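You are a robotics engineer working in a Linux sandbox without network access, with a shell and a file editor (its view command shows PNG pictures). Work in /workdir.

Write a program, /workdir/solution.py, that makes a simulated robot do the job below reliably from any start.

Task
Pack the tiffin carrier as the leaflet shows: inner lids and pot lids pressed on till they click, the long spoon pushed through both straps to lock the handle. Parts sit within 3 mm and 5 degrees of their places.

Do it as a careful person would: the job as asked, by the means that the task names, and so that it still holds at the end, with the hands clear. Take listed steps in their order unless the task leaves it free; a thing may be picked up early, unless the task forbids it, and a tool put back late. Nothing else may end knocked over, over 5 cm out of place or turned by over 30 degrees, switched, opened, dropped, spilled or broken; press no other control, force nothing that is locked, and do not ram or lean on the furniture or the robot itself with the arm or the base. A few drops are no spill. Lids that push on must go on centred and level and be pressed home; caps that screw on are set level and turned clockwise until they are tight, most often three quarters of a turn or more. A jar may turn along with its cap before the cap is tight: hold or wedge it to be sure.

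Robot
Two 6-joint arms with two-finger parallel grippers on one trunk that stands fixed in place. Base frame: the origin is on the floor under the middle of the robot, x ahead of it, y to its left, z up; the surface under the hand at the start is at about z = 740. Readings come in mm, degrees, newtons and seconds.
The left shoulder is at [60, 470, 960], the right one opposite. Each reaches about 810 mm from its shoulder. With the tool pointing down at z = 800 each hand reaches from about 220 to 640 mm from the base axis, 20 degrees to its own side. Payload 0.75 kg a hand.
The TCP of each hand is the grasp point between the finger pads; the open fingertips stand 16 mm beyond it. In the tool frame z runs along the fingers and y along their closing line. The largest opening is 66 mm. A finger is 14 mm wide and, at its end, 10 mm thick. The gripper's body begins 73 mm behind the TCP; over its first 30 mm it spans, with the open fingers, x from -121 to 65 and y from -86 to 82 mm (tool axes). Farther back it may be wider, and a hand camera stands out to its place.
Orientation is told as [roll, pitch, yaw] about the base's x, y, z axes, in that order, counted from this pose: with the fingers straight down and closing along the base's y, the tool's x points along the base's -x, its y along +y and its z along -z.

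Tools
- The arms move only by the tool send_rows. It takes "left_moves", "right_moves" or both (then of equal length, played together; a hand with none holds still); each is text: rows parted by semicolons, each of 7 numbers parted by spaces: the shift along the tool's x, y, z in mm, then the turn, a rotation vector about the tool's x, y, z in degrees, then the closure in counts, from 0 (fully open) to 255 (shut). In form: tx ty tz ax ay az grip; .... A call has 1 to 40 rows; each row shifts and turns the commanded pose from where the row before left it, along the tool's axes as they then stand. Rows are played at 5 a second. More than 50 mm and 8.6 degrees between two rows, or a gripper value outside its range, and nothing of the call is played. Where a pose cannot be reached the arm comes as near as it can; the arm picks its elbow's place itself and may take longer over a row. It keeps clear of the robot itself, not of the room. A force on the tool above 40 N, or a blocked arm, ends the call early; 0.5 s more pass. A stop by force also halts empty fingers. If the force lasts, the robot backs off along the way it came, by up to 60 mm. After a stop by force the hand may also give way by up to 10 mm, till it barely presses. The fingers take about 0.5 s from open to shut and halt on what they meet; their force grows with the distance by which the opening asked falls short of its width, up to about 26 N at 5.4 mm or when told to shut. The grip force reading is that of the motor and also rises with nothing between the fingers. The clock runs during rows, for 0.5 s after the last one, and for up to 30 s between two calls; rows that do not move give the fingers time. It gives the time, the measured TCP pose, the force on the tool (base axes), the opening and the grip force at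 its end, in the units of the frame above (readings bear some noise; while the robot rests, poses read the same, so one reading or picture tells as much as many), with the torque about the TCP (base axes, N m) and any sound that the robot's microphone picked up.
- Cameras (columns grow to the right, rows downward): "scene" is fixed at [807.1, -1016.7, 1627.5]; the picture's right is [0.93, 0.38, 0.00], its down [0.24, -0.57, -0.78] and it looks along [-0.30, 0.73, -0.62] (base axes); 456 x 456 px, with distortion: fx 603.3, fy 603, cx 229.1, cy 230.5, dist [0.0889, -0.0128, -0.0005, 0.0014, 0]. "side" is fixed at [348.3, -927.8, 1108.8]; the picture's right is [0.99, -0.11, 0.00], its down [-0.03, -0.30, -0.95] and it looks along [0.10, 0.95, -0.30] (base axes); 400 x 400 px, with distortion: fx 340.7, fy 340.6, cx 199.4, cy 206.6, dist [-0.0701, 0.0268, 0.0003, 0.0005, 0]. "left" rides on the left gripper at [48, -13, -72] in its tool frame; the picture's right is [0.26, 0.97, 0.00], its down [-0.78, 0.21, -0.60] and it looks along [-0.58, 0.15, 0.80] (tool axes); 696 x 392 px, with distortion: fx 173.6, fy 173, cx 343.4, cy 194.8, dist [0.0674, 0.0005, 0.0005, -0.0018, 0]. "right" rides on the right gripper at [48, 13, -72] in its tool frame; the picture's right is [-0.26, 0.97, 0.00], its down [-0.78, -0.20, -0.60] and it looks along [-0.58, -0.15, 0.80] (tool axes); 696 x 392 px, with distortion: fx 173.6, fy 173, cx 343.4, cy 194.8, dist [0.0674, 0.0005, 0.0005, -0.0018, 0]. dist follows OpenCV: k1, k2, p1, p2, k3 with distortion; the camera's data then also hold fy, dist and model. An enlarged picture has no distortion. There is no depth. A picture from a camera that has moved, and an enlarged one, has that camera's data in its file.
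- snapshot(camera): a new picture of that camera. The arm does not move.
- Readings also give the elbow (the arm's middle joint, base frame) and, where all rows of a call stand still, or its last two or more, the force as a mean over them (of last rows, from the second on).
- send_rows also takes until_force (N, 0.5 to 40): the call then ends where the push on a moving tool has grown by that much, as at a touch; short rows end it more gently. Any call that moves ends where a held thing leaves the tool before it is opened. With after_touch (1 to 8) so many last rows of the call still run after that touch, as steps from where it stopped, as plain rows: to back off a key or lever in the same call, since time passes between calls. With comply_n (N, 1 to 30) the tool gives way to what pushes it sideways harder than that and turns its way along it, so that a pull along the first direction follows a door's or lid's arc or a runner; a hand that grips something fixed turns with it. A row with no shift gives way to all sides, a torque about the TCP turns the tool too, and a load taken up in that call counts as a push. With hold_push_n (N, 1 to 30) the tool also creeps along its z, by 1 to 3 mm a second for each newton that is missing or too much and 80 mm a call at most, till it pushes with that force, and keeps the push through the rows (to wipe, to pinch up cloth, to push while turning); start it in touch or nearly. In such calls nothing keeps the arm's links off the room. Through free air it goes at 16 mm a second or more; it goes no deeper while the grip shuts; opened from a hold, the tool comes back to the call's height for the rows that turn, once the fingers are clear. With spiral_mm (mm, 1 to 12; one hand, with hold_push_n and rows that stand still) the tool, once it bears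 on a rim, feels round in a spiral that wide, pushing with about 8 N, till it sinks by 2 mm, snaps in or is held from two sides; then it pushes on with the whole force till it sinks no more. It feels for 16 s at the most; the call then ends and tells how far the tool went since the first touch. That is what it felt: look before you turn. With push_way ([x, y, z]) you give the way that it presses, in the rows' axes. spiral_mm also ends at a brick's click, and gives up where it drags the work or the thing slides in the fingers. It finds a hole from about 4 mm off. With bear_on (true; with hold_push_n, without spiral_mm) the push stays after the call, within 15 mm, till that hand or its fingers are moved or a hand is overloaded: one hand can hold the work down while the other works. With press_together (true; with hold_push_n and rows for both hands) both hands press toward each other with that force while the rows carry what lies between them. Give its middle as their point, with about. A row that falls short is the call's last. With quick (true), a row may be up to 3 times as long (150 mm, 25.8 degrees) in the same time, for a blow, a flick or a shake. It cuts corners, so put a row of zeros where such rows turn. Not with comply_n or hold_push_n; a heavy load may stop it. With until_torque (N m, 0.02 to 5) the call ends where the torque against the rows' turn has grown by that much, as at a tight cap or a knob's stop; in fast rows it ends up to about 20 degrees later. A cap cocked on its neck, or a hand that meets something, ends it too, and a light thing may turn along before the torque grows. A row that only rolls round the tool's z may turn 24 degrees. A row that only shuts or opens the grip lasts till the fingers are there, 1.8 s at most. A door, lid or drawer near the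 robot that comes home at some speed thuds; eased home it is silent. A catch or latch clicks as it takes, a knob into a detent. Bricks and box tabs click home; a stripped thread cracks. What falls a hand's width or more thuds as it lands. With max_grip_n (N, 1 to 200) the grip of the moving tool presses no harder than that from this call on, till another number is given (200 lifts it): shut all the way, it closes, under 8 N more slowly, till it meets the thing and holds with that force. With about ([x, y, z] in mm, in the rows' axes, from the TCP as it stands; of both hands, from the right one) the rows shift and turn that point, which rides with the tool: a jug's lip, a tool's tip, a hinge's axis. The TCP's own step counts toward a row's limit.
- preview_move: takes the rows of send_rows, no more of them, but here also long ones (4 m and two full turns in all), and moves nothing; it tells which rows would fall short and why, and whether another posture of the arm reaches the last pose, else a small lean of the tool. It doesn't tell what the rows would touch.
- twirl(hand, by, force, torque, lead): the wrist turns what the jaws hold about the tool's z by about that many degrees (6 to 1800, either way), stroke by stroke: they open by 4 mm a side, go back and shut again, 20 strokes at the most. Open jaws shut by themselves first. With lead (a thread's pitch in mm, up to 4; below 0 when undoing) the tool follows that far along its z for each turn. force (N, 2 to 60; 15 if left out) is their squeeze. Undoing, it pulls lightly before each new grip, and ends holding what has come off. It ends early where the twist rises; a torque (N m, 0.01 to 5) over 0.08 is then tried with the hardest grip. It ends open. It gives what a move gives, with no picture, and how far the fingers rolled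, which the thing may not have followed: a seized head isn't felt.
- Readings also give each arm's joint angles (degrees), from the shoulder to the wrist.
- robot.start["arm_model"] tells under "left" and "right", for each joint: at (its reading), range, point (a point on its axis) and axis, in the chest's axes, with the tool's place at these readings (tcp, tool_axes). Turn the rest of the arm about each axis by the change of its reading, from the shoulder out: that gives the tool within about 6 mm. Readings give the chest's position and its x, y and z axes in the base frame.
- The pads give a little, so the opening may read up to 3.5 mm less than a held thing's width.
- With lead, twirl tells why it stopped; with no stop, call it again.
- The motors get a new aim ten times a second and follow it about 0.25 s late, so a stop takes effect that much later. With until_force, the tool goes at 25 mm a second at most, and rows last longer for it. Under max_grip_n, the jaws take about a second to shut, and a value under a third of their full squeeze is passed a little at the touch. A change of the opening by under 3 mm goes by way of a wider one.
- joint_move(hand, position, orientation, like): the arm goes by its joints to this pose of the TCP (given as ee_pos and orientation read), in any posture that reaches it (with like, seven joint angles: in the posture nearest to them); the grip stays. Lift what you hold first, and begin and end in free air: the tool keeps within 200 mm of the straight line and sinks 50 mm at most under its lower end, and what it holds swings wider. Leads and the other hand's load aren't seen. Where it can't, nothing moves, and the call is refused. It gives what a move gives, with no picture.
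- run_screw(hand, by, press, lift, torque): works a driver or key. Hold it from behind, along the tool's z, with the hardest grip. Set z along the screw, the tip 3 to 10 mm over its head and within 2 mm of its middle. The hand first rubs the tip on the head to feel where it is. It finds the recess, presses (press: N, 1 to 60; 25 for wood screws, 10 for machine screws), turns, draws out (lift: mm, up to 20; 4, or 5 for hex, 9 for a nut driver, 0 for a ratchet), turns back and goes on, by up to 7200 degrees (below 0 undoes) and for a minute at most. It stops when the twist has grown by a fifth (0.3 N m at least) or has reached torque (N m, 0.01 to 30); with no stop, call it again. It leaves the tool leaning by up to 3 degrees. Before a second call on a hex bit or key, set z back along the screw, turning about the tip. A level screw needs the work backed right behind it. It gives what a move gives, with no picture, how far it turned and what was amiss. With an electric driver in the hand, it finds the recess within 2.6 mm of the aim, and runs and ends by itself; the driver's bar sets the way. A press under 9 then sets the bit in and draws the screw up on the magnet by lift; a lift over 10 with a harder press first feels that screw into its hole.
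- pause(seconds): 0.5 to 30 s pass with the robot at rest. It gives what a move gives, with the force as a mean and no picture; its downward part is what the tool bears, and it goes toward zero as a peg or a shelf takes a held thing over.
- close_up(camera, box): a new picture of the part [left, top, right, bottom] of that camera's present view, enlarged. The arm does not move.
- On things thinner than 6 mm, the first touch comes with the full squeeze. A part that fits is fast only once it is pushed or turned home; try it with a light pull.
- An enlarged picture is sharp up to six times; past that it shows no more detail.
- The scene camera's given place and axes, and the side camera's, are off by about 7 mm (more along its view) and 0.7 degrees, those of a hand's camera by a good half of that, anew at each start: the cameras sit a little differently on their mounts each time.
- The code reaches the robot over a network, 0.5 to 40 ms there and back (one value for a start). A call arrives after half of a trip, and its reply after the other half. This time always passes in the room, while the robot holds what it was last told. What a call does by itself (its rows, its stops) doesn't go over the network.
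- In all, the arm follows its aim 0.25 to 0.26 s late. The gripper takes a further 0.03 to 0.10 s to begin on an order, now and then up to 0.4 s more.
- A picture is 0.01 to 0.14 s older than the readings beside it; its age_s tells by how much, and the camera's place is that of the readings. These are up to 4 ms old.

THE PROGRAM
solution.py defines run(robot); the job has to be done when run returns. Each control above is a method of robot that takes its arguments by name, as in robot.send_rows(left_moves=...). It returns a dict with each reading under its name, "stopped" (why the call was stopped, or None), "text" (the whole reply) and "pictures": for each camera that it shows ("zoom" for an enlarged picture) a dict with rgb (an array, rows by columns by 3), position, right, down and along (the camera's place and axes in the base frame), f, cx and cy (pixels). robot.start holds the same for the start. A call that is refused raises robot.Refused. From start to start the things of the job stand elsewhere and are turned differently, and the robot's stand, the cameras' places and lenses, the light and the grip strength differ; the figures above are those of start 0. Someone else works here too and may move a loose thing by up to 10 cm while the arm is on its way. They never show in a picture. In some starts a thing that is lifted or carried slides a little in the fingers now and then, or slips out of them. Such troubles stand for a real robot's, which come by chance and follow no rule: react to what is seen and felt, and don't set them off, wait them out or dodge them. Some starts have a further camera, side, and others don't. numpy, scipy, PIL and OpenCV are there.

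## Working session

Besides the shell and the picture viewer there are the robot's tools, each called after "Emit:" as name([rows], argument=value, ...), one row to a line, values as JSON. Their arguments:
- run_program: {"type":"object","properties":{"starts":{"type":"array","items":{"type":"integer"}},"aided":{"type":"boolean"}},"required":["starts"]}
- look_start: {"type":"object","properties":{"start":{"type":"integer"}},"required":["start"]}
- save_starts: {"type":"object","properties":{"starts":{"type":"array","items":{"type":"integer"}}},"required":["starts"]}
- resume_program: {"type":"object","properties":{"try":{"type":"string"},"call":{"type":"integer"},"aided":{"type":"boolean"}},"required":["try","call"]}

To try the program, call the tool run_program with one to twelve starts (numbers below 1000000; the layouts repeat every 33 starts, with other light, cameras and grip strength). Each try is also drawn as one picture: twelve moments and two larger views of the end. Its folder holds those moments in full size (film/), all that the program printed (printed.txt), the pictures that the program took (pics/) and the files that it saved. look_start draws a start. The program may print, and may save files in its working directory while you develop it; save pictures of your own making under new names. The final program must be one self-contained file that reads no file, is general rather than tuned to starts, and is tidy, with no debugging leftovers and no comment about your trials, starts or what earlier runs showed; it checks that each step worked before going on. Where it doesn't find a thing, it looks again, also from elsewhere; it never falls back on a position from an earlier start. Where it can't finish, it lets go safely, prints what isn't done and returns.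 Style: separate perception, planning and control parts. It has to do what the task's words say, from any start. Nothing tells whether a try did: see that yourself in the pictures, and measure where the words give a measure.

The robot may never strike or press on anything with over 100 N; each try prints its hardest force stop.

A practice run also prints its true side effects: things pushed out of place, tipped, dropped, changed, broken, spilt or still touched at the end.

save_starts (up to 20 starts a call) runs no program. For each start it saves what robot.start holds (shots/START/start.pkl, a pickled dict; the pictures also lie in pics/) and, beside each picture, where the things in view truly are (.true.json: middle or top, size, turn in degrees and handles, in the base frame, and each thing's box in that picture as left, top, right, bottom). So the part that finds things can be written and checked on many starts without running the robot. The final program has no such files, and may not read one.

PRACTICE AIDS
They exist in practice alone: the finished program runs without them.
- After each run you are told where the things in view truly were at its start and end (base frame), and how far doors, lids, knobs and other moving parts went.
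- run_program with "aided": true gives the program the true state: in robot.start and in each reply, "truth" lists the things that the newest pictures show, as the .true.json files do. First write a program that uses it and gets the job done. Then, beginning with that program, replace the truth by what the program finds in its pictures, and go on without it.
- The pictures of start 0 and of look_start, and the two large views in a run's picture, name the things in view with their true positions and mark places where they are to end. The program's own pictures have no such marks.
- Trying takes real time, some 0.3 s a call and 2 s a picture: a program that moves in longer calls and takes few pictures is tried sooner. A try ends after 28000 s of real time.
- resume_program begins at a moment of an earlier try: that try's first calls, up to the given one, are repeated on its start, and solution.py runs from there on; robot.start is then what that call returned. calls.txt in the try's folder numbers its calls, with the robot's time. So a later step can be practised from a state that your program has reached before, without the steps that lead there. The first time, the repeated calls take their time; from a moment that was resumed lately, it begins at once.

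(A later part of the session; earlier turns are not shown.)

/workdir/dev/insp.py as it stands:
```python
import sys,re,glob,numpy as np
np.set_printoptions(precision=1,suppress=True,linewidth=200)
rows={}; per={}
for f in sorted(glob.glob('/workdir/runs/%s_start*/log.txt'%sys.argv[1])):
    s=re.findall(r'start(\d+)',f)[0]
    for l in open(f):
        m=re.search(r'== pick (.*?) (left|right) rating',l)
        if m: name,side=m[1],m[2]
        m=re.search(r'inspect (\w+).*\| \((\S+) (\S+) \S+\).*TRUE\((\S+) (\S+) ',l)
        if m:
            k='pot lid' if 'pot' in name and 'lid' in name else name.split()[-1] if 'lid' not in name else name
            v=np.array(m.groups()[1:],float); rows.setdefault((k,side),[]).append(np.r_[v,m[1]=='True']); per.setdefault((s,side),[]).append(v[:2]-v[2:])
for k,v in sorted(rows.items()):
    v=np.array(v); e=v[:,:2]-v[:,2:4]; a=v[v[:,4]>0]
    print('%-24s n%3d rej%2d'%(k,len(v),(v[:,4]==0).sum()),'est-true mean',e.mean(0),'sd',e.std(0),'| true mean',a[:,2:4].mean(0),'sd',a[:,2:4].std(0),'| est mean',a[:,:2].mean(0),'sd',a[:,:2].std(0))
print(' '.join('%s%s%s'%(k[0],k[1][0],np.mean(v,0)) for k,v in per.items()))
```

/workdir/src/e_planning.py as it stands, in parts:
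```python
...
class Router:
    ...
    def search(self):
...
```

```bash
cd /workdir; cat src/d_finding.py
```

```text
# ======================================================================================
# Perception: finding the board and the things on it
# ======================================================================================

class Chart:
    """Views laid onto a level plane and merged, on a grid of x (rows) and y (columns)."""
    CELL = 2.0

    def __init__(self, views, low=(170, -640), high=(810, 640)):
        self.views, self.low = views, np.array(low, float)
        self.size = ((np.array(high) - low) / self.CELL).astype(int)
        self.grid = self.low + self.CELL * np.stack(np.indices(self.size), -1)

    def merge(self, z, measure):
        """The mean over the views of a measure of their colours, and how well each cell is seen."""
        total, weights = 0, 0
        plane = np.dstack([self.grid, np.full(self.size, z)]).astype(np.float32)
        for view in self.views:
            camera = view.camera()
            points = cv2.transform(plane, inv(camera)[:3])
            pixels = view.pixels(points).astype(np.float32)
            free = cv2.erode(cv2.remap(view.free(), pixels, None, cv2.INTER_NEAREST) * (points[..., 2] > 15), np.ones((5, 5)))
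            weight = free * (np.float32(camera[2, 3] - z) / np.sqrt(np.einsum("ijk,ijk->ij", points, points)))**3
            total, weights = total + weight * measure(view.colours(pixels)), weights + weight
        return total / (weights + 0.05), weights

    def edges(self, z):
        """Edges as complex numbers whose angle is twice that of their normal."""
        def doubled(lab):
            gx, gy = (cv2.Scharr(lab, cv2.CV_32F, *d) / 16 for d in ((0, 1), (1, 0)))
            square = ((gx + 1j * gy)**2).sum(2)
            return square / (np.abs(square) + 40)
        merged = self.merge(z, doubled)[0]
        return sum(k * cv2.GaussianBlur(part, (0, 0), 0.7) for k, part in ((1, merged.real), (1j, merged.imag)))

    def correlator(self, field):
        """A function that sums the field over weighted offsets, from every cell."""
        padded = [fft.next_fast_len(n + 110) for n in self.size]
        spectrum = fft.fft2(field.astype(np.complex64), padded)

        def correlate(offsets, weights):
            kernel = np.zeros(padded, np.complex64)
            np.add.at(kernel, tuple((offsets / self.CELL).round().astype(int).T), weights)
            return fft.ifft2(spectrum * fft.fft2(kernel).conj()).real[:self.size[0], :self.size[1]]
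        return correlate


def guess_board(views):
    """The pose of the board's top, roughly: the oblong that is blue inside and not around."""
    chart = Chart(views)
    blue, _ = chart.merge(BOARD_TOP, lambda lab: np.tanh(-(lab[..., 2] + 4) / 4))
    correlate, offsets = chart.correlator(blue), box(np.arange(-450, 451, 4), np.arange(-195, 196, 4), [0])[:, :2]
    beyond = (np.abs(offsets) - BOARD_HALF).max(1)
    best = []
    for yaw in rad(np.arange(-110, -69, 2.5)):
        score = correlate(offsets @ turn("z", -yaw)[:2, :2], np.select([beyond < -40, beyond < 0], [0.3, 1], -1))
        best.append((score.max(), yaw, chart.grid.reshape(-1, 2)[score.argmax()]))
    _, yaw, middle = max(best, key=lambda found: found[0])
    return shift(*middle, BOARD_TOP) @ turn("z", yaw)


def single(shape, start, spread, parent=None):
    return Target([(shape, np.eye(4))], start, spread, shape.height * UP / 2, parent)


def calibrate(views):
    """Fits the arms' models to the fingers and the board; returns the board."""
    models = list({view.model.side: view.model for view in views}.values())
    fit(views, [Fingers()], unknowns=models, widths=(25, 12, 5, 2.5), search=False)
    board = single(SHAPES["board"], guess_board(views), [30, 30, 0, 0, 0, 2])
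    fit(views, [board, Fingers()], unknowns=[board, *models], widths=(35, 20, 10, 5, 2.5, 1.5), search=False)
    return board


def best_views(views, target, count):
    """The views that show most of a target, most finely."""
    def worth(view):
        points = target.edges(view, [])[:, :3]
        steepness = -unit(points) @ view.camera()[2, :3]
        return (view.f / norm(points, axis=1) * steepness**2).sum()
    return sorted(views, key=worth)[::-1][:count]


def beyond_board(board, place):
    """How far a place lies beyond the board's nearest edge, and the way outwards."""
    local = apply(inv(board), [place[0], place[1], BOARD_TOP])[:2]
    beyond = np.abs(local) - BOARD_HALF
    k = beyond.argmax()
    return beyond[k], board[:3, k] * np.sign(local[k])


def resting_poses(shape, board, place, yaw, level):
    """How a thing whose outline at that level is at a place may lie: on the board, its edge or the table."""
    beyond, out = beyond_board(board, place)
    flat = shift(*place, BOARD_TOP) @ turn("z", yaw)
    foot = shape.cloud[shape.cloud[:, 2] <= 4]
    reach = (foot @ flat[:3, :3].T @ out).max()
    poses = [flat] * int(beyond < 8) + [shift(z=TABLE_TOP - BOARD_TOP) @ flat] * int(beyond > reach - 8)
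    if -6 < beyond < reach + 8:
        tilt = np.arctan2(BOARD_TOP - TABLE_TOP, reach + max(beyond - 0.3 * level, 0))
        tilted = at(twist(np.r_[0, 0, 0, tilt * np.cross([0, 0, 1], out)]) @ flat, flat[:3, 3])
        poses.append(shift(*-level * np.sin(tilt) * out) @ shift(z=reach * np.sin(tilt) + TABLE_TOP - BOARD_TOP) @ tilted)
    return poses


def surface(views, target, points, others=()):
    """The median colour (Lab) of some points of a target, and how grainy it is there."""
    samples = []
    for view in views:
        seen = apply(target.in_camera(view), points)
        bodies = [body for other in others for body in other.bodies(view)]
        pixels = view.pixels(seen[view.shows(seen, bodies)])[None]
        if pixels.shape[1] > len(points) / 2:
            beside = [view.colours(pixels + step)[0, :, 0] for step in ([2, 0], [-2, 0], [0, 2], [0, -2])]
            colours = view.colours(pixels)[0]
            samples.append(np.median(np.c_[colours, np.abs(colours[:, 0] - np.mean(beside, 0))], axis=0))
    return np.median(samples, axis=0) if samples else np.zeros(4)


@dataclass
class Sought:
    """How many of a kind there are, the level of their outline, and where their colour is taken."""
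    count: int
    level: float
    spots: list
    fits: callable = lambda *colours: True


SOUGHT = {
    "tier": Sought(4, 53, [rings((8, 38), (16, 38), (24, 38))]),
    "carrier lid": Sought(1, 5, [rings((7, LID_HEIGHT)), rings((38, 10))], lambda knob, dome: knob[0] < 0.7 * dome[0]),
    "inner lid": Sought(2, 1, [rings((4, 17)), rings((25, 2), (40, 2))],
                        lambda knob, disc: knob[0] > 0.7 * disc[0] > 35 and norm(disc[1:3]) < 25),
    "frame": Sought(1, 2, []),
    "pot lid": Sought(2, 5, [rings((14, 6))], lambda disc: disc[1] < -12),
    "pot": Sought(2, 24, [rings((5, 17), (10, 17))], lambda filling: filling[2] > 8 and filling[1] > -12),
    "rest": Sought(1, 4, [box(span(-40, 40), [-12, 12], [4])], lambda wood: wood[1] > 3),
    "spoon": Sought(1, 0, [rings((6, -3)) + [SPOON_BOWL, 0, 0]], lambda bowl: bowl[0] > 40),
    "handle": Sought(1, 2, [box(span(-25, 25), [0], [HANDLE_GRIP]), box([-55, 55], span(-12, 12), [3])],
                     lambda grip, plate: grip[0] < min(50, 0.8 * plate[0])),
}
SPOON_LIFTS = SPOON_ON_REST[2, 3], SPOON_DEPTH - 2
# How far over its seat a thing lies that has come down on the carrier beside it.
ASIDE = {"tier": 5, "carrier lid": 5, "inner lid": TIER_HEIGHT - TIER_LEDGE, "pot": 0, "pot lid": POT_PLUG - POT_HEIGHT}


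@dataclass
class Sighting:
    pose: np.ndarray
    agreement: float
    colours: list


class Finder:
    """Looks for things in a set of views."""

    def __init__(self, views, board, low=(200, -640), high=(830, 640)):
        self.views, self.board, self.chart = views, board, Chart(views, low, high)
        self.on_edges = lru_cache(maxsize=None)(lambda z: self.chart.correlator(self.chart.edges(z)))

    def outline_peaks(self, shape, level, z, taken, count, near=None):
        """The places and yaws at which a shape's outline best lies on the chart's edges, anywhere or `near` a place."""
        rows = silhouette(shape.edges, shift(z=-1e4))
        rows = rows[np.abs(rows[:, 2] + 1e4 - level) < 7]
        points, normals = rows[:, :2], unit(rows[:, 4:2:-1] * [1, -1])
        round_one = np.ptp(norm(points, axis=1)) < 3
        yaws = [0.0] if round_one else np.arange(0, 2 * np.pi / shape.turns, 5 / shape.radius)
        scores = np.array([self.on_edges(z)(points @ R.T, (normals @ R.T @ [1, 1j])**2 / len(points))
                           for R in turn("z", yaws)[:, :2, :2]])
        score, peaks = scores.max(0), []
        if near is not None:
            score[norm(self.chart.grid - near, axis=2) > 60] = 0
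        for thing in taken:
            score[norm(self.chart.grid - thing.place[:2], axis=2) < 0.8 * thing.shape.cloud[:, 1].max()] = 0
        for _ in range(count):
            cell = np.unravel_index(score.argmax(), score.shape)
            peaks.append((score[cell], self.chart.grid[cell], yaws[scores[(slice(None), *cell)].argmax()]))
            score[norm(self.chart.grid - self.chart.grid[cell], axis=2) < 20] = 0
        return peaks

    def examine(self, kind, start, leeway, others):
        """Fits a thing near a pose; its sighting finds no agreement unless it has the right colours."""
        target, sought = single(SHAPES[kind], start, leeway), SOUGHT[kind]
        views = best_views(self.views, target, 6)
        fit(views, [target], others)
        colours = [surface(views, target, spot, others) for spot in sought.spots]
        return Sighting(target.pose(), target.agreement * (target.seen > 40 and sought.fits(*colours)), colours)

    def find(self, kind, count, known):
        """Sightings of up to so many things of a kind beside the known ones, the surest first."""
        shape, level = SHAPES[kind], SOUGHT[kind].level
        taken = [thing for thing in known if (kind, thing.kind) != ("spoon", "rest")]
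        others = [single(thing.shape, thing.pose, np.zeros(6)) for thing in known]
        peaks, tried, sightings = [], [], []
        for lift in SPOON_LIFTS if kind == "spoon" else (0, -7):
            peaks += [(*peak, max(lift, 0)) for peak in self.outline_peaks(shape, level, BOARD_TOP + level + lift, taken, count + 6)]
        for score, place, yaw, lift in sorted(peaks, key=lambda peak: -peak[0]):
            if any(norm(place - other) < 10 for other in tried) or beyond_board(self.board, place)[0] > 125:
                continue
            if score < 0.12 or sum(s.agreement > 0.8 for s in sightings) >= count:
                break
            tried.append(place)
            spins = np.arange(6) * np.pi / 6 if kind == "frame" else [0]
            lean = 1 if beyond_board(self.board, place)[0] < -8 else 4
            leeway = shape.leeway(3, lean, lean, 10 if kind == "frame" else 3)
            sightings.append(max((self.examine(kind, shift(z=lift) @ T @ turn("z", spin), leeway, others) for spin in spins
                                  for T in resting_poses(shape, self.board, place, yaw, level)), key=lambda s: s.agreement))
        found = []
        for sighting in sorted(sightings, key=lambda s: -s.agreement):
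            if sighting.agreement > 0.55 and all(norm((sighting.pose - s.pose)[:2, 3]) > 1.5 * shape.radius for s in found):
                found.append(sighting)
        return found[:count]


FILLINGS = {
    "tier": [("rasam tier", lambda c: c[1] - 0.3 * c[2]), ("dal tier", lambda c: c[2]),
             ("rice tier", lambda c: c[3]), ("empty tier", lambda c: 0)],
    "pot": [("cashew pot", lambda c: c[0] - 1.5 * c[1] + 3 * c[3]), ("spice pot", lambda c: 0)],
}


def named(kind, sightings, known):
    """Things of the sightings; tiers and pots are told apart by what they hold: red, yellow, grainy or pale."""
    left, things = list(sightings), []
    for name, likeness in FILLINGS.get(kind, ()):
        if all(thing.name != name for thing in known):
            things.append(Thing(name, kind, left.pop(np.argmax([likeness(s.colours[0]) for s in left])).pose))
    return things + [Thing(kind, kind, sighting.pose) for sighting in left]


def follow(views, parts, start, spread, others, pivot, guesses=()):
    """The target of some parts, fitted near a start; if they don't show there, it looks farther off and at other guesses."""
    def attempt(begin, scale):
        target = Target(parts, begin, scale * np.array(spread, float), pivot)
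        fit(views, [target], others)
        return target

    near = attempt(start, 1)
    if near.found or near.seen < 20:
        return near
    far = max((attempt(begin, 1) for begin in (attempt(start, 2.5).pose(), *guesses)), key=lambda target: target.support)
    return far if far.found and far.agreement > near.agreement + 0.12 and far.support > 1.25 * near.support else near


def gone_along(befores, afters, points, way):
    """How far some points have gone along a way between two sets of pictures from cameras at rest."""
    distances = np.arange(0, 15, 0.5)
    points, unlike = (points[:, None] + box(*[[-1, 1]] * 3)).reshape(-1, 3), np.zeros(len(distances))
    for pair in zip(befores, afters):
        shown = points[np.all([view.shows(apply(inv(view.camera()), points)) for view in pair], axis=0)]
        if len(shown):
            then, now = (view.colours(view.pixels(apply(inv(view.camera()), shown + np.outer(d, way)[:, None])))[..., 0]
                         for view, d in zip(pair, ([0], distances)))
            unlike += np.minimum(np.abs(now - then), 20).sum(1)
    return distances[unlike.argmin()]


class Table:
    """What is known of the board and the things. The carrier is the frame with all that is packed."""

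    def __init__(self, board):
        self.board, self.things = board, []

    @property
    def frame(self):
        return called(self.things, "frame")

    def blockers(self, *apart):
        return [single(thing.shape, thing.pose, np.zeros(6)) for thing in self.things if thing not in apart]

    def take_stock(self, views, step):
        """Finds the carrier and all that is loose anew; the thing of the step at hand may be either.

        Returns the kinds of which some were not found.
        """
        finder, missing = Finder(views, self.board), []
        fast = any(thing.closed for thing in self.things if thing.name == step.closes)
        self.things = [thing for thing in self.things if thing.packed and (fast or thing.name != step.name)]
        if self.things:
            loose = self.find_on_carrier(finder, step)
            if not self.see_carrier(views, *loose).found:
                self.things = [thing for thing in self.things if thing not in loose]
                missing += [] if self.search_carrier(finder) else ["frame"]
                self.find_on_carrier(finder, step)
        for kind, sought in SOUGHT.items():
            count = sought.count - sum(thing.kind == kind for thing in self.things)
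            sightings = finder.find(kind, count, self.things) if count else []
            if len(sightings) < count:
                missing.append(kind)
            if len(sightings) == count or kind not in FILLINGS:
                self.things += named(kind, sightings, self.things)
        if "frame" not in missing and not self.frame.packed:
            flip = self.frame.pose[:3, 0] @ (SHOULDER["right"] - self.frame.place) < 0
            self.frame.pose, self.frame.packed = upright(self.frame.pose) @ turn("z", np.pi * flip), True
        return missing

    def find_on_carrier(self, finder, step):
        """Looks for a step's thing on its seat, askew in it or beside it; returns it in a list if it is there."""
        if called(self.things, step.name):
            return []
        seat = self.frame.pose @ step.seat
        starts = [seat, *(shift(z=4) @ seat @ twist([0, 0, 0, *rad(5) * way]) for way in ring(1, 0, 4))]
        if step.kind == "handle":
            starts = [seat, shift(z=STRAP_TOP - step.seat[2, 3]) @ seat]
        elif step.kind != "spoon":
            level, lying = SOUGHT[step.kind].level, seat[2, 3] + ASIDE[step.kind]
            peaks = finder.outline_peaks(SHAPES[step.kind], level, lying + level, [], 2, near=seat[:2, 3])
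            starts += [shift(*place, lying) for _, place, _ in peaks]
        best = max((finder.examine(step.kind, start, SHAPES[step.kind].leeway(4, 3, 3, 3), self.blockers()) for start in starts),
                   key=lambda sighting: sighting.agreement)
        found = [Thing(step.name, step.kind, best.pose, packed=True)] if best.agreement > 0.6 else []
        self.things += found
        return found

    def refine(self, views):
        """Fits the arms' models again, together with all the things."""
        models = list({view.model.side: view.model for view in views}.values())
        targets = [single(thing.shape, thing.pose, [2, 2, 0.5, 0.5, 0.5, 1]) for thing in self.things]
        board = single(SHAPES["board"], self.board, [3, 3, 0, 0, 0, 0.5])
        fit(views, [*targets, board, Fingers()], unknowns=[*targets, board, *models], widths=(2.5, 1.5), search=False)
        self.board = board.pose()
        for thing, target in zip(self.things, targets):
            thing.pose = target.pose()

    def move_carrier(self, T):
        change = T @ inv(self.frame.pose)
        for thing in self.things:
            if thing.packed:
                thing.pose = change @ thing.pose

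    def carrier(self, *apart):
        """The packed things by which the carrier is seen; the inner lids lie too deep for that."""
        return [thing for thing in self.things if thing.packed and thing.kind != "inner lid" and thing not in apart]

    def carrier_parts(self, *apart):
        return [(thing.shape, inv(self.frame.pose) @ thing.pose) for thing in self.carrier(*apart)]

    def carrier_top(self):
        return UP * max(thing.place[2] - self.frame.place[2] + thing.shape.height * (thing is not self.frame)
                        for thing in self.things if thing.packed)

    def around_carrier(self, *apart):
        return self.blockers(*self.carrier(*apart))

    def see_carrier(self, views, *apart):
        """Brings the carrier's pose up to date, as this hand sees it, without the help of the things `apart`."""
        top = self.carrier_top()
        start = at(upright(self.frame.pose), [*apply(self.frame.pose, top)[:2], BOARD_TOP])
        target = follow(views, self.carrier_parts(*apart), start, [3, 3, 2, 0.3, 0.3, 1.5], self.around_carrier(*apart), top)
        if target.found:
            self.move_carrier(target.pose())
        return target

    def search_carrier(self, finder):
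        """Looks for the carrier all over the board, by its topmost rim."""
        parts = self.carrier_parts()
        shape, part = max((p for p in parts if p[0] in (SHAPES["frame"], SHAPES["tier"])), key=lambda p: p[1][2, 3])
        level = SOUGHT["tier" if shape is SHAPES["tier"] else "frame"].level
        for _, place, _ in finder.outline_peaks(shape, level, BOARD_TOP + part[2, 3] + level, [], 4):
            targets = [Target(parts, shift(*place, BOARD_TOP) @ turn("z", yaw_of(self.frame.pose) + swing), [3, 3, 1, 0.3, 0.3, 6])
                       for swing in rad([0, 15, -15, 30, -30])]
            views = best_views(finder.views, targets[0], 5)
            for target in targets:
                fit(views, [target])
            best = max(targets, key=lambda target: target.agreement)
            if best.found:
                self.move_carrier(best.pose())
                return True
        return False

    def see(self, views, thing, spread, pivot=None, watches=(), guesses=()):
        """Brings a thing's pose up to date, given how far off it may be; returns its target.

        With watches, the thing is at the carrier, and that is fitted along with it.
        """
        views, pivot = [*views, *watches], thing.shape.height * UP / 2 if pivot is None else pivot
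        target = follow(views, [(thing.shape, np.eye(4))], thing.pose, spread, self.blockers(thing), pivot, guesses)
        if watches and not target.absent:
            self.fit_parts(views, thing, [target, *(watch.model for watch in watches)], search=False)
        if target.found:
            thing.pose = target.pose()
        return target

    def locate(self, watch):
        """The true pose of a far camera that has the whole table in view."""
        parts = [(SHAPES["board"], self.board), *((thing.shape, thing.pose) for thing in self.things)]
        fit([watch], [Target(parts, np.eye(4), np.zeros(6))], unknowns=[watch.model])
        return watch.camera()

    def fit_parts(self, views, apart, along=(), search=True):
        """Fits the frame and the stray of each packed thing from it, `along` with other targets and cameras' models.

        The tiers centre one another, so their strays are drawn towards none.
        """
        def stray(thing):
            T = inv(self.frame.pose) @ thing.pose
            return shift(*-0.25 * (thing.kind == "tier") * T[:2, 3]) @ T

        frame = Target([(self.frame.shape, np.eye(4))], self.frame.pose, [1.5, 1.5, 1, 0.2, 0.2, 3], self.carrier_top())
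        parts = {thing: single(thing.shape, stray(thing), thing.shape.leeway(1, 0, thing.kind == "handle", 1), frame)
                 for thing in self.carrier(self.frame, apart)}
        unknowns = [frame, *parts.values(), *along]
        targets = [unknown for unknown in unknowns if isinstance(unknown, Target)]
        fit(views, targets, self.blockers(self.frame, *parts, *[apart] * bool(along)), unknowns, (2.5, 1.5), search)
        for thing, target in {self.frame: frame, **parts}.items():
            thing.pose = target.pose()

    def lines_up(self, watch, apart):
        """Fits a far camera to the carrier, and the carrier's parts to its picture; tells whether the carrier showed in its place."""
        carrier = Target(self.carrier_parts(apart), self.frame.pose, np.zeros(6))
        expected = apply(carrier.in_camera(watch), self.carrier_top())
        fit([watch], [carrier], self.around_carrier(apart), [watch.model], (3, 1.5))
        off = norm(np.cross(apply(carrier.in_camera(watch), self.carrier_top()), unit(expected)))
        if carrier.seen > 150 and carrier.agreement > 0.5 and off < 11:
            self.fit_parts([watch], apart)
            return True
        return False

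    def gone(self, view, near, reach):
        """The loose things near a place that are well in a view but do not show."""
        gone = []
        for thing in self.things:
            if not thing.packed and norm((thing.place - near)[:2]) < reach + thing.shape.radius:
                target = single(thing.shape, thing.pose, [2.5, 2.5, 1.5, 1, 1, 1])
                fit([view], [target], self.blockers(thing))
                if target.seen > 0.6 * len(silhouette(thing.shape.edges, target.in_camera(view))) and target.agreement < 0.35:
                    gone.append(thing)
        return gone
```

```bash
cd /workdir; python3 dev/insp.py 030 | cut -c1-220 | head -20; for f in runs/030_start*/log.txt; do echo "--- $f"; awk '/== pick spoon/{p=1} p' $f | grep -v 'carrier went' | tail -n 9 | cut -c1-210; done | head -150
```

```text
('carrier lid', 'left')  n 13 rej 4 est-true mean [-0.4 -0.2] sd [0.4 0.4] | true mean [-0.2 -0.5] sd [1.  0.5] | est mean [-0.5 -0.7] sd [0.7 0.6]
('carrier lid', 'right') n  3 rej 0 est-true mean [0.6 0.1] sd [0.6 0.3] | true mean [-0.3 -0.4] sd [0.5 0.4] | est mean [ 0.3 -0.2] sd [0.2 0.2]
('handle', 'left')       n  3 rej 0 est-true mean [-1.8  0.6] sd [0.4 0.7] | true mean [ 1.  -0.3] sd [0.9 0.5] | est mean [-0.9  0.2] sd [0.6 0.9]
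('handle', 'right')      n  9 rej 0 est-true mean [0.6 0.1] sd [0.8 0.7] | true mean [-0.2  0.2] sd [0.6 0.8] | est mean [0.3 0.3] sd [1.  0.6]
('inner lid', 'left')    n 24 rej 0 est-true mean [-0.2 -0.1] sd [0.5 0.6] | true mean [-0.3 -0.5] sd [1.  0.8] | est mean [-0.5 -0.6] sd [1.1 0.8]
('pot', 'left')          n 24 rej11 est-true mean [-0.2  0.1] sd [0.7 0.7] | true mean [ 0.3 -0.1] sd [1.3 1.1] | est mean [-0.  -0.1] sd [0.9 0.8]
('pot', 'right')         n 27 rej16 est-true mean [0.2 0.6] sd [0.8 1.8] | true mean [-0.1 -0.7] sd [0.8 1.5] | est mean [ 0.2 -0.3] sd [0.5 0.7]
('pot lid', 'left')      n 46 rej22 est-true mean [-0.4  0.3] sd [0.9 0.7] | true mean [ 0.2 -0.7] sd [1.2 0.8] | est mean [-0.3 -0.5] sd [0.6 0.5]
('pot lid', 'right')     n 31 rej19 est-true mean [ 0.3 -0. ] sd [0.6 0.5] | true mean [-0.3 -0.4] sd [0.9 0.3] | est mean [-0.1 -0.3] sd [0.6 0.6]
('spoon', 'right')       n 18 rej 7 est-true mean [0.  0.5] sd [0.9 1.3] | true mean [-0.9  0.1] sd [1.4 0.7] | est mean [-0.8  0.2] sd [0.9 0.7]
('tier', 'left')         n 38 rej 7 est-true mean [0.  0.1] sd [0.5 0.4] | true mean [-0.2 -0.3] sd [0.8 0.7] | est mean [-0.2 -0.2] sd [0.7 0.7]
('tier', 'right')        n 22 rej 2 est-true mean [ 0. -0.] sd [0.4 0.5] | true mean [-0.1 -0.2] sd [0.6 0.5] | est mean [-0.  -0.2] sd [0.5 0.6]
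34r[-0.3 -0.2] 34l[-0.3 -0.3] 36r[0.3 0.3] 36l[-0.5  0.8] 48r[-0.1  0.5] 48l[-0.4  0.2] 51r[ 0.5 -0.2] 51l[ 0.3 -0.1] 52r[-0.4  1. ] 52l[-0.7  0.4] 56r[0.  0.8] 56l[0.6 0.4] 57r[ 0.9 -0.1] 57l[0.4 0.1] 58r[0.4 0.3] 58l[-
--- runs/030_start34/log.txt
[991 1378]      glide (-0.4 0.3 0.5)
[996 1383]      glide (0.5 -0.0 0.7)
[1000 1383]    align* (3.8 -33.0 0.6) ERR(0.5 2.1 2.6) hand(-0.0 0.0 -0.0)(0.0 0.0 0.0) lean 0.7/3 fr (469.8 123.1 751.5) 0.4 -85.6 W3 WFAIL2 455/75 FAIL216/36 =FAIL216/36
[1007 1389]      glide (-0.9 1.3 0.7)
[1012 1391]      glide (-0.5 -0.0 0.1)
[1016 1392]      glide (-0.5 1.0 -0.2)
[1021 1394]      glide (0.7 -0.1 0.0)
[1028 1398]    inspect True stack 0,0 0,0 0,0 -0,-1 | (1.5 -0.3 2.2) 10.8 TRUE(2.1 0.1 -3.0) tilt 11 frame (467.0 118.0) -86.0 W3 WFAIL2 635/76 295/71 =295/72
[1030 1406] end cpu 413
--- runs/030_start36/log.txt
[975 1221]      glide (0.2 -0.5 -0.3)
[980 1226]      glide (-0.1 0.4 -0.5)
[984 1226]    align* (0.9 -33.2 -0.4) ERR(1.1 -0.2 2.6) hand(0.0 0.0 0.0)(0.0 -0.0 -0.0) lean 0.7/2 fr (420.4 22.8 752.3) 0.6 -89.6 W3 W2 357/82 FAIL275/50 =FAIL269/50
[991 1234]      glide (1.6 0.1 0.5)
[996 1236]      glide (0.9 2.5 -0.1)
[1000 1237]      glide (0.8 1.2 1.0)
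[1005 1239]      glide (1.1 0.4 1.0)
[1012 1243]    inspect True stack -0,-1 -0,-1 1,-0 -0,-2 | (-1.3 -0.4 1.6) 10.7 TRUE(0.0 0.9 -3.0) tilt 11 frame (415.0 20.0) -90.0 W2 W1 680/83 404/68 =400/69
[1014 1250] end cpu 277
--- runs/030_start48/log.txt
[846 1008]      glide (1.3 0.6 0.8)
[853 1012]    inspect False stack 0,0 0,-1 -1,-1 0,-1 | (-1.4 3.5 -0.2) 12.3 TRUE(-2.0 0.2 -3.0) tilt 11 frame (466.0 -31.0) -91.0 W2 W3 706/71 336/72 =329/72
[853 1012] == pick spoon right rating 32 tilt 16 heading 88>89 again
[861 1021]    inspect False stack 0,0 0,-1 -1,-1 0,-1 | (-2.4 1.3 -2.1) 11.2 TRUE(-2.0 0.3 -3.0) tilt 11 frame (466.0 -31.0) -91.0 446/74 W3 WFAIL2 639/69 202/69 =188/73
[866 1028]      glide (1.1 0.4 0.4)
[867 1029]    grasp: seen-survey (-2.7 0.7 -0.0) tool err (-2.6 -0.9 0.2) width 28.0 
[869 1031]      glide (-0.4 -0.5 0.0)
[876 1035]    inspect True stack 0,0 0,-1 -1,-1 0,-1 | (-1.6 0.2 1.2) 11.5 TRUE(-2.0 -0.7 -3.0) tilt 11 frame (466.0 -31.0) -91.0 W3 W3 670/75 342/71 =345/73
[878 1042] end cpu 210
--- runs/030_start51/log.txt
[788 991]      glide (0.6 -1.1 -0.2)
[795 995]    inspect False stack -1,-1 -2,-1 -1,0 -1,-1 | (-2.1 2.8 -0.4) 11.9 TRUE(-3.0 2.0 -3.0) tilt 11 frame (415.0 -30.0) -90.0 W3 W4 584/83 396/69 =396/71
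[795 995] == pick spoon right rating 32 tilt 8 heading 89>90 again
[803 1005]    inspect False stack -1,-1 -2,-1 -1,0 -1,-1 | (-2.4 1.0 -2.1) 12.0 TRUE(-3.0 1.9 -3.0) tilt 11 frame (415.0 -30.0) -90.0 452/78 W3 W4 655/78 359/83 =359/84
[808 1012]      glide (0.0 1.0 1.0)
[809 1013]    grasp: seen-survey (-1.8 -0.2 -0.5) tool err (-3.1 -0.0 -0.6) width 27.4 
[811 1015]      glide (0.3 -0.5 0.2)
[818 1019]    inspect True stack -1,-1 -2,-1 -1,0 -1,-1 | (-1.5 1.0 -3.4) 11.5 TRUE(-1.0 -0.1 -3.0) tilt 11 frame (415.0 -30.0) -90.0 W3 W2 656/76 291/76 =262/80
[820 1025] end cpu 255
--- runs/030_start52/log.txt
[847 1106]    align* (-0.7 -34.8 -1.5) ERR(1.3 1.2 1.5) hand(0.0 -0.0 -0.0)(-0.0 -0.0 0.0) lean 0.7/1 fr (468.4 72.3 752.3) 0.7 -89.9 W2 WFAIL1 609/74 179/62 =181/71
[854 1111]      glide (0.5 0.4 -1.2)
[859 1113]      glide (0.4 0.3 1.0)
[863 1114]      glide (0.7 1.6 0.6)
[868 1116]      glide (0.3 -0.6 0.6)
[875 1120]    inspect False stack 1,0 1,0 1,0 0,0 | (0.3 5.5 0.4) 12.0 TRUE(0.9 2.0 -3.0) tilt 11 frame (465.0 72.0) -90.0 W2 WFAIL2 660/68 260/65 =271/71
[875 1120] == pick spoon right rating 29 tilt 30 heading 90>88 again
[883 1130]    inspect True stack 1,-0 1,-0 1,-0 0,0 | (-0.0 -0.1 -1.4) 12.5 TRUE(1.0 0.9 -3.0) tilt 11 frame (465.0 72.0) -90.0 485/74 W3 WFAIL0 661/69 178/66 =191/62
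[886 1140] end cpu 357
--- runs/030_start56/log.txt
[1080 1381]      glide (-0.6 -0.2 0.2)
[1085 1385]      glide (-0.1 0.1 0.3)
[1089 1385]    align* (-33.4 -0.8 0.9) ERR(0.7 -0.2 2.9) hand(0.0 0.0 -0.0)(-0.0 0.0 -0.0) lean 0.2/1 fr (435.5 -14.0 751.6) 0.3 -178.9 W2 W6 397/84 FAIL320/43 =FAIL320/43
[1096 1391]      glide (0.7 1.0 -0.1)
[1101 1393]      glide (0.7 -0.2 -0.3)
[1105 1395]      glide (0.1 0.1 -0.8)
[1110 1397]      glide (1.5 0.7 0.0)
[1117 1401]    inspect True stack -1,-2 -0,-1 0,0 -0,-2 | (-1.2 -1.1 -1.9) 1.8 TRUE(-1.0 -1.3 -3.0) tilt 2 frame (432.0 -15.0) -179.0 W2 W5 569/78 394/75 =398/77
[1119 1410] end cpu 327
--- runs/030_start57/log.txt
[1134 1572]     frame(420.1 18.4 751.0) rasam tier(421.0 19.8 853.0) dal tier(420.7 18.5 804.1) rice tier(420.3 17.1 755.0) empty tier(418.7 17.7 902.1) carrier lid(420.8 18.8 951.0) rasam tier's inner lid(421.
[1134 1572]    MISHAP no hand can bring the spoon to its place 2858/68
[1168 1651] survey missing [] board (463.6 20.3) l(-0.2 0.0 0.4 0.8 -1.7 0.5)(-2.4 0.6 -2.3) r(0.0 0.4 -0.8 -0.3 0.1 -0.9)(-2.5 1.7 2.9)
[1168 1651]     frame(420.2 18.6 750.7) rasam tier(421.3 19.7 852.7) dal tier(420.9 18.5 803.8) rice tier(420.4 17.2 754.7) empty tier(419.0 17.5 901.7) carrier lid(421.2 18.5 950.7) rasam tier's inner lid(422.
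[1168 1651]    MISHAP no hand can bring the spoon to its place 2885/67
[1236 1803] survey missing [] board (463.6 20.3) l(-0.2 0.0 0.4 0.8 -1.7 0.5)(-2.4 0.6 -2.3) r(0.0 0.4 -0.8 -0.3 0.1 -0.9)(-2.5 1.7 2.9)
[1236 1803]     frame(420.2 18.3 751.1) rasam tier(421.1 19.6 853.1) dal tier(420.8 18.2 804.2) rice tier(420.3 16.9 755.1) empty tier(418.8 17.4 902.1) carrier lid(420.9 18.5 951.1) rasam tier's inner lid(421.
[1236 1803]    MISHAP no hand can bring the spoon to its place 2848/67 6032/67
[1236 1803] end cpu 454
--- runs/030_start58/log.txt
[764 988]      glide (0.5 0.2 0.1)
[769 992]      glide (0.7 0.4 0.5)
[773 992]    align* (1.2 -34.9 0.6) ERR(-0.2 -3.9 2.6) hand(0.0 0.0 -0.0)(-0.0 -0.0 -0.0) lean 0.6/0 fr (424.1 20.8 752.4) 0.7 -90.9 W2 W5 421/70 FAIL311/54 =FAIL318/56
[780 999]      glide (-0.1 0.3 -0.2)
[785 1000]      glide (0.6 -0.2 0.1)
[789 1002]      glide (0.7 0.1 -0.0)
[794 1004]      glide (0.5 -0.4 0.3)
[801 1007]    inspect True stack -1,-1 0,-1 0,0 0,-1 | (-0.7 1.5 1.3) 11.0 TRUE(-3.0 0.2 -3.0) tilt 11 frame (415.0 22.0) -91.0 W2 W5 658/78 389/64 =391/65
[803 1014] end cpu 242
--- runs/030_start59/log.txt
[1004 1319]    align* (2.5 -34.4 0.8) ERR(0.4 -1.4 2.8) hand(0.0 0.0 -0.0)(0.0 -0.0 0.0) lean 0.5/1 fr (418.2 23.5 751.0) 0.4 -87.8 W2 WFAIL2 420/71 213/75 =211/84
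[1011 1324]      glide (-0.5 0.1 -0.2)
[1016 1326]      glide (0.5 -0.8 -0.2)
[1020 1327]      glide (-1.3 1.0 -0.1)
[1025 1329]      glide (0.6 -0.5 1.2)
[1032 1332]    inspect False stack 0,0 0,0 1,-1 -0,-1 | (-2.0 0.9 -2.3) 9.0 TRUE(-1.0 0.1 -3.0) tilt 11 frame (417.0 20.0) -88.0 W2 WFAIL3 657/70 175/73 =165/78
[1032 1332] == pick spoon right rating 32 tilt 16 heading 92>92 again
[1040 1342]    inspect True stack 0,0 0,0 1,-1 -0,-1 | (-1.0 0.6 -1.3) 8.5 TRUE(-1.0 0.0 -3.0) tilt 11 frame (417.0 20.0) -88.0 499/77 W3 WFAIL3 634/72 234/81 =223/83
[1043 1352] end cpu 314
--- runs/030_start61/log.txt
[836 1076]      glide (0.3 -0.8 -0.0)
[841 1080]      glide (0.0 0.4 -0.2)
[845 1080]    align* (1.7 -33.8 -0.0) ERR(-0.1 0.2 2.0) hand(-0.0 -0.0 0.0)(-0.0 0.0 -0.0) lean 0.8/1 fr (462.8 73.3 749.8) 0.9 -89.2 W4 W3 472/84 268/69 =263/74
[852 1087]      glide (0.3 -0.2 0.8)
[857 1090]      glide (1.0 1.1 -0.6)
[861 1091]      glide (0.8 0.4 -0.2)
[866 1093]      glide (0.7 1.1 0.7)
[873 1097]    inspect True stack 0,0 0,0 0,0 0,0 | (-1.2 -0.3 1.4) 10.7 TRUE(-1.0 0.8 -3.0) tilt 11 frame (465.0 70.0) -90.0 W5 W3 612/78 324/77 =325/82
[875 1106] end cpu 352
--- runs/030_start62/log.txt
[750 942]      glide (0.9 1.0 0.1)
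[755 946]      glide (0.6 -0.7 1.3)
[759 946]    align* (0.6 -34.8 0.6) ERR(0.3 -1.8 1.6) hand(0.0 -0.0 -0.0)(-0.0 -0.0 -0.0) lean 0.3/1 fr (418.5 15.5 752.6) 0.3 -90.8 W3 WFAIL2 527/72 206/71 =207/78
[766 951]      glide (1.1 -1.4 -0.8)
[771 953]      glide (-0.8 0.1 -0.6)
[775 954]      glide (0.5 0.8 0.6)
[780 956]      glide (-0.1 0.3 0.1)
[787 960]    inspect True stack -1,-1 -1,-1 0,0 -1,-2 | (-0.5 1.0 1.0) 11.7 TRUE(-2.0 0.2 -3.0) tilt 11 frame (415.0 20.0) -90.0 W3 W2 586/76 319/61 =318/70
[789 966] end cpu 209
--- runs/030_start65/log.txt
[823 1074]    align* (-0.7 -33.8 -1.6) ERR(0.7 -0.8 1.4) hand(0.0 0.0 -0.0)(-0.0 -0.0 -0.0) lean 0.2/0 fr (419.3 69.9 753.2) 0.3 -89.0 W1 W3 390/78 FAIL315/54 =314/65
[830 1080]      glide (-0.5 0.0 -0.2)
[835 1082]      glide (-0.9 1.8 0.4)
[839 1084]      glide (-0.3 -0.1 -0.2)
[844 1086]      glide (-0.7 0.9 0.3)
[851 1089]    inspect False stack 1,-1 1,-0 0,1 1,-1 | (-2.1 -0.4 -0.3) 1.0 TRUE(-2.0 -0.3 -3.0) tilt 1 frame (416.0 70.0) -89.0 W3 W4 576/74 386/73 =382/71
[851 1089] == pick spoon right rating 31 tilt 30 heading 90>91 again
[859 1101]    inspect True stack 1,-1 1,-0 0,1 1,-1 | (-1.5 -0.3 -0.4) 0.9 TRUE(-2.0 -0.4 -3.0) tilt 1 frame (416.0 70.0) -89.0 481/77 W2 W3 595/74 326/75 =328/72
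[862 1111] end cpu 310
```

```bash
cd /workdir; ls start0/pics runs/030_start58 runs/030_start58/film | head -70; cat start0/pics/000_scene.true.json 2>/dev/null | head -c 1500
```

```text
runs/030_start58:
calls.txt
events.pkl
film
film.png
log.txt
pics
printed.txt
solution.py

runs/030_start58/film:
00_0s.png
01_30s.png
02_95s.png
03_126s.png
04_181s.png
05_227s.png
06_327s.png
07_426s.png
08_587s.png
09_727s.png
10_955s.png
11_1014s.png

start0/pics:
000_left.json
000_left.png
000_right.json
000_right.png
000_scene.json
000_scene.png
000_side.json
000_side.png
```

View /workdir/start0/pics/000_scene.png

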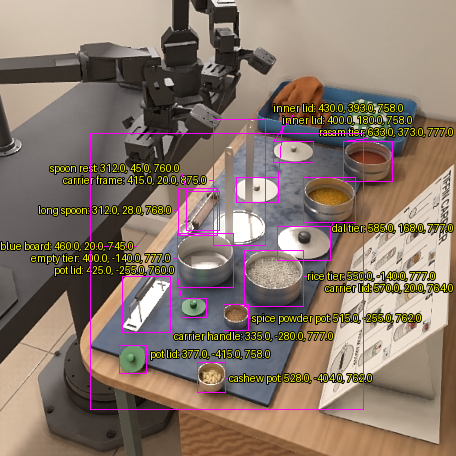

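```bash
cd /workdir; cat > /tmp/p1.py <<'E'
import sys,re,glob,numpy as np
np.set_printoptions(precision=1,suppress=True,linewidth=200)
rows={}
for run in sys.argv[1:]:
  for f in sorted(glob.glob('/workdir/runs/%s_start*/log.txt'%run)):
    s=re.findall(r'start(\d+)',f)[0]; out=[]
    for l in open(f):
        m=re.search(r'== pick (.*?) (left|right) rating \S+ tilt (\d+) heading (\S+) ?(again)?',l)
        if m: name,side,tilt,again=m[1],m[2],int(m[3]),bool(m[5]); first=True
        m=re.search(r'inspect (\w+).*\| \((\S+) (\S+) \S+\).*TRUE\((\S+) (\S+) .*\d ([^ ]+ [^ ]+ [^ ]+ [^ ]+ =\S+)$',l)
        if m and 'pot' in name and 'lid' in name:
            v=np.array(m.groups()[1:5],float); kind='audit' if again and first else 'after'; first=False
            rows.setdefault((side,kind),[]).append(np.r_[v[:2]-v[2:],tilt])
            out.append('   %-18s %s t%2d %s %s est%s true%s  %s'%(name,side[0],tilt,kind,m[1][0],v[:2],v[2:],m[6]))
    if run==sys.argv[1] and s in ('65','51','34','56'): print(s); print('\n'.join(out))
for k,v in rows.items():
    v=np.array(v); print(k,len(v),v.mean(0),v.std(0))
E
python3 /tmp/p1.py 030 028
```

```text
34
   pot lid            l t22 after F est[-1.7 -1.4] true[-0.7 -1.3]  W2 W4 280/84 96/98 =96/98
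   cashew pot's lid   l t30 audit F est[-1.5 -1.7] true[-0.7 -1.6]  W3 W3 234/81 98/98 =100/99
   cashew pot's lid   l t30 after T est[-0.5 -1.4] true[ 0.3 -1.5]  W2 W4 243/86 96/98 =97/98
   pot lid            l t30 after F est[ 0.4 -1.8] true[ 1.4 -1.6]  W3 W3 199/92 124/95 =123/100
   spice pot's lid    l t15 audit F est[ 1.  -2.2] true[ 1.5 -2.4]  W5 W3 151/86 117/100 =103/100
   spice pot's lid    l t15 after F est[-1.5 -1. ] true[-1.4  0. ]  W2 W2 164/90 149/100 =148/100
   spice pot's lid    l t22 audit F est[-1.9 -0.5] true[-1.4  0.7]  W5 W4 171/89 126/95 =129/100
   spice pot's lid    l t22 after T est[-0.5  0.1] true[0.6 0.9]  W3 W4 174/95 123/90 =122/100
   cashew pot's lid   l t22 audit T est[-0.2 -0.9] true[ 0.3 -1.5]  W4 W3 200/86 95/94 =97/94
51
   pot lid            r t30 after T est[-0.2 -0.8] true[-0.7 -0.7]  W2 W1 232/87 131/99 =132/100
   pot lid            r t30 after F est[-0.9 -1.9] true[-1.3 -1.6]  W3 W2 198/96 119/98 =106/99
   spice pot's lid    r t21 audit F est[-0.8 -1.6] true[-1.3 -1.1]  W4 W4 191/89 107/99 =108/98
   spice pot's lid    r t21 after F est[ 0.5 -2.2] true[-0.3 -1.3]  W3 W2 187/95 149/91 =152/96
   spice pot's lid    r t30 audit F est[ 0.6 -2.6] true[-0.3 -1.6]  W3 W3 183/95 105/97 =104/97
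   spice pot's lid    r t30 after T est[-1.2 -0.4] true[-2.3  0.3]  W3 W3 208/95 129/93 =107/97
   cashew pot's lid   l t31 audit T est[-0.6 -0.7] true[-1.7  0. ]  W1 W2 174/92 103/100 =102/100
56
   pot lid            l t22 after F est[ 1.  -2.6] true[ 0.6 -4.5]  W3 WFAIL4 364/74 115/94 =106/96
   cashew pot's lid   l t30 audit F est[ 1.9 -2.3] true[ 0.7 -4. ]  W2 W4 344/80 107/77 =105/78
   cashew pot's lid   l t30 after F est[-0.8 -3. ] true[-1.3 -3.7]  W3 W10 370/89 131/83 =123/95
   cashew pot's lid   l t30 audit F est[1.9 2.3] true[-1.1  2.1]  W3 W15 333/82 120/80 =121/94
   cashew pot's lid   l t30 after T est[ 0.3 -0.6] true[ 0.3 -2.2]  W4 W5 425/90 177/85 =189/92
   pot lid            r t22 after F est[  4.2 -11. ] true[  4.8 -11.2]  W3 W3 172/99 141/97 =137/98
   spice pot's lid    r t30 audit F est[  4.2 -10.8] true[  4.8 -11.2]  W3 W5 174/91 134/97 =132/98
   spice pot's lid    r t30 after T est[0.5 0.1] true[ 0.7 -0.1]  W3 W4 198/92 190/94 =196/96
   cashew pot's lid   r t30 audit F est[ 0.5 -2.3] true[ 0.3 -3.1]  W3 W5 261/87 132/98 =131/99
   cashew pot's lid   r t30 after T est[ 0.5 -0.8] true[ 0.3 -0.8]  W5 W6 271/83 168/92 =136/99
65
   pot lid            l t30 after T est[-1.1 -0.1] true[-1.7  0.3]  W1 W3 238/89 112/96 =112/100
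   pot lid            l t22 after T est[-0.2 -0.5] true[-1.3 -0.5]  W1 W2 208/92 118/90 =115/100
   cashew pot's lid   l t22 audit T est[-1.2  0.1] true[-1.7  0.2]  W3 W3 211/92 108/95 =108/96
('left', 'after') 40 [-0.6  0.3 27.2] [0.8 0.6 5.1]
('left', 'audit') 33 [-0.2  0.2 27. ] [1.  0.6 5.8]
('right', 'after') 33 [ 0.5  0.2 27.4] [0.6 0.6 7.3]
('right', 'audit') 15 [ 0.3  0.1 27.7] [0.6 0.5 4.4]
```

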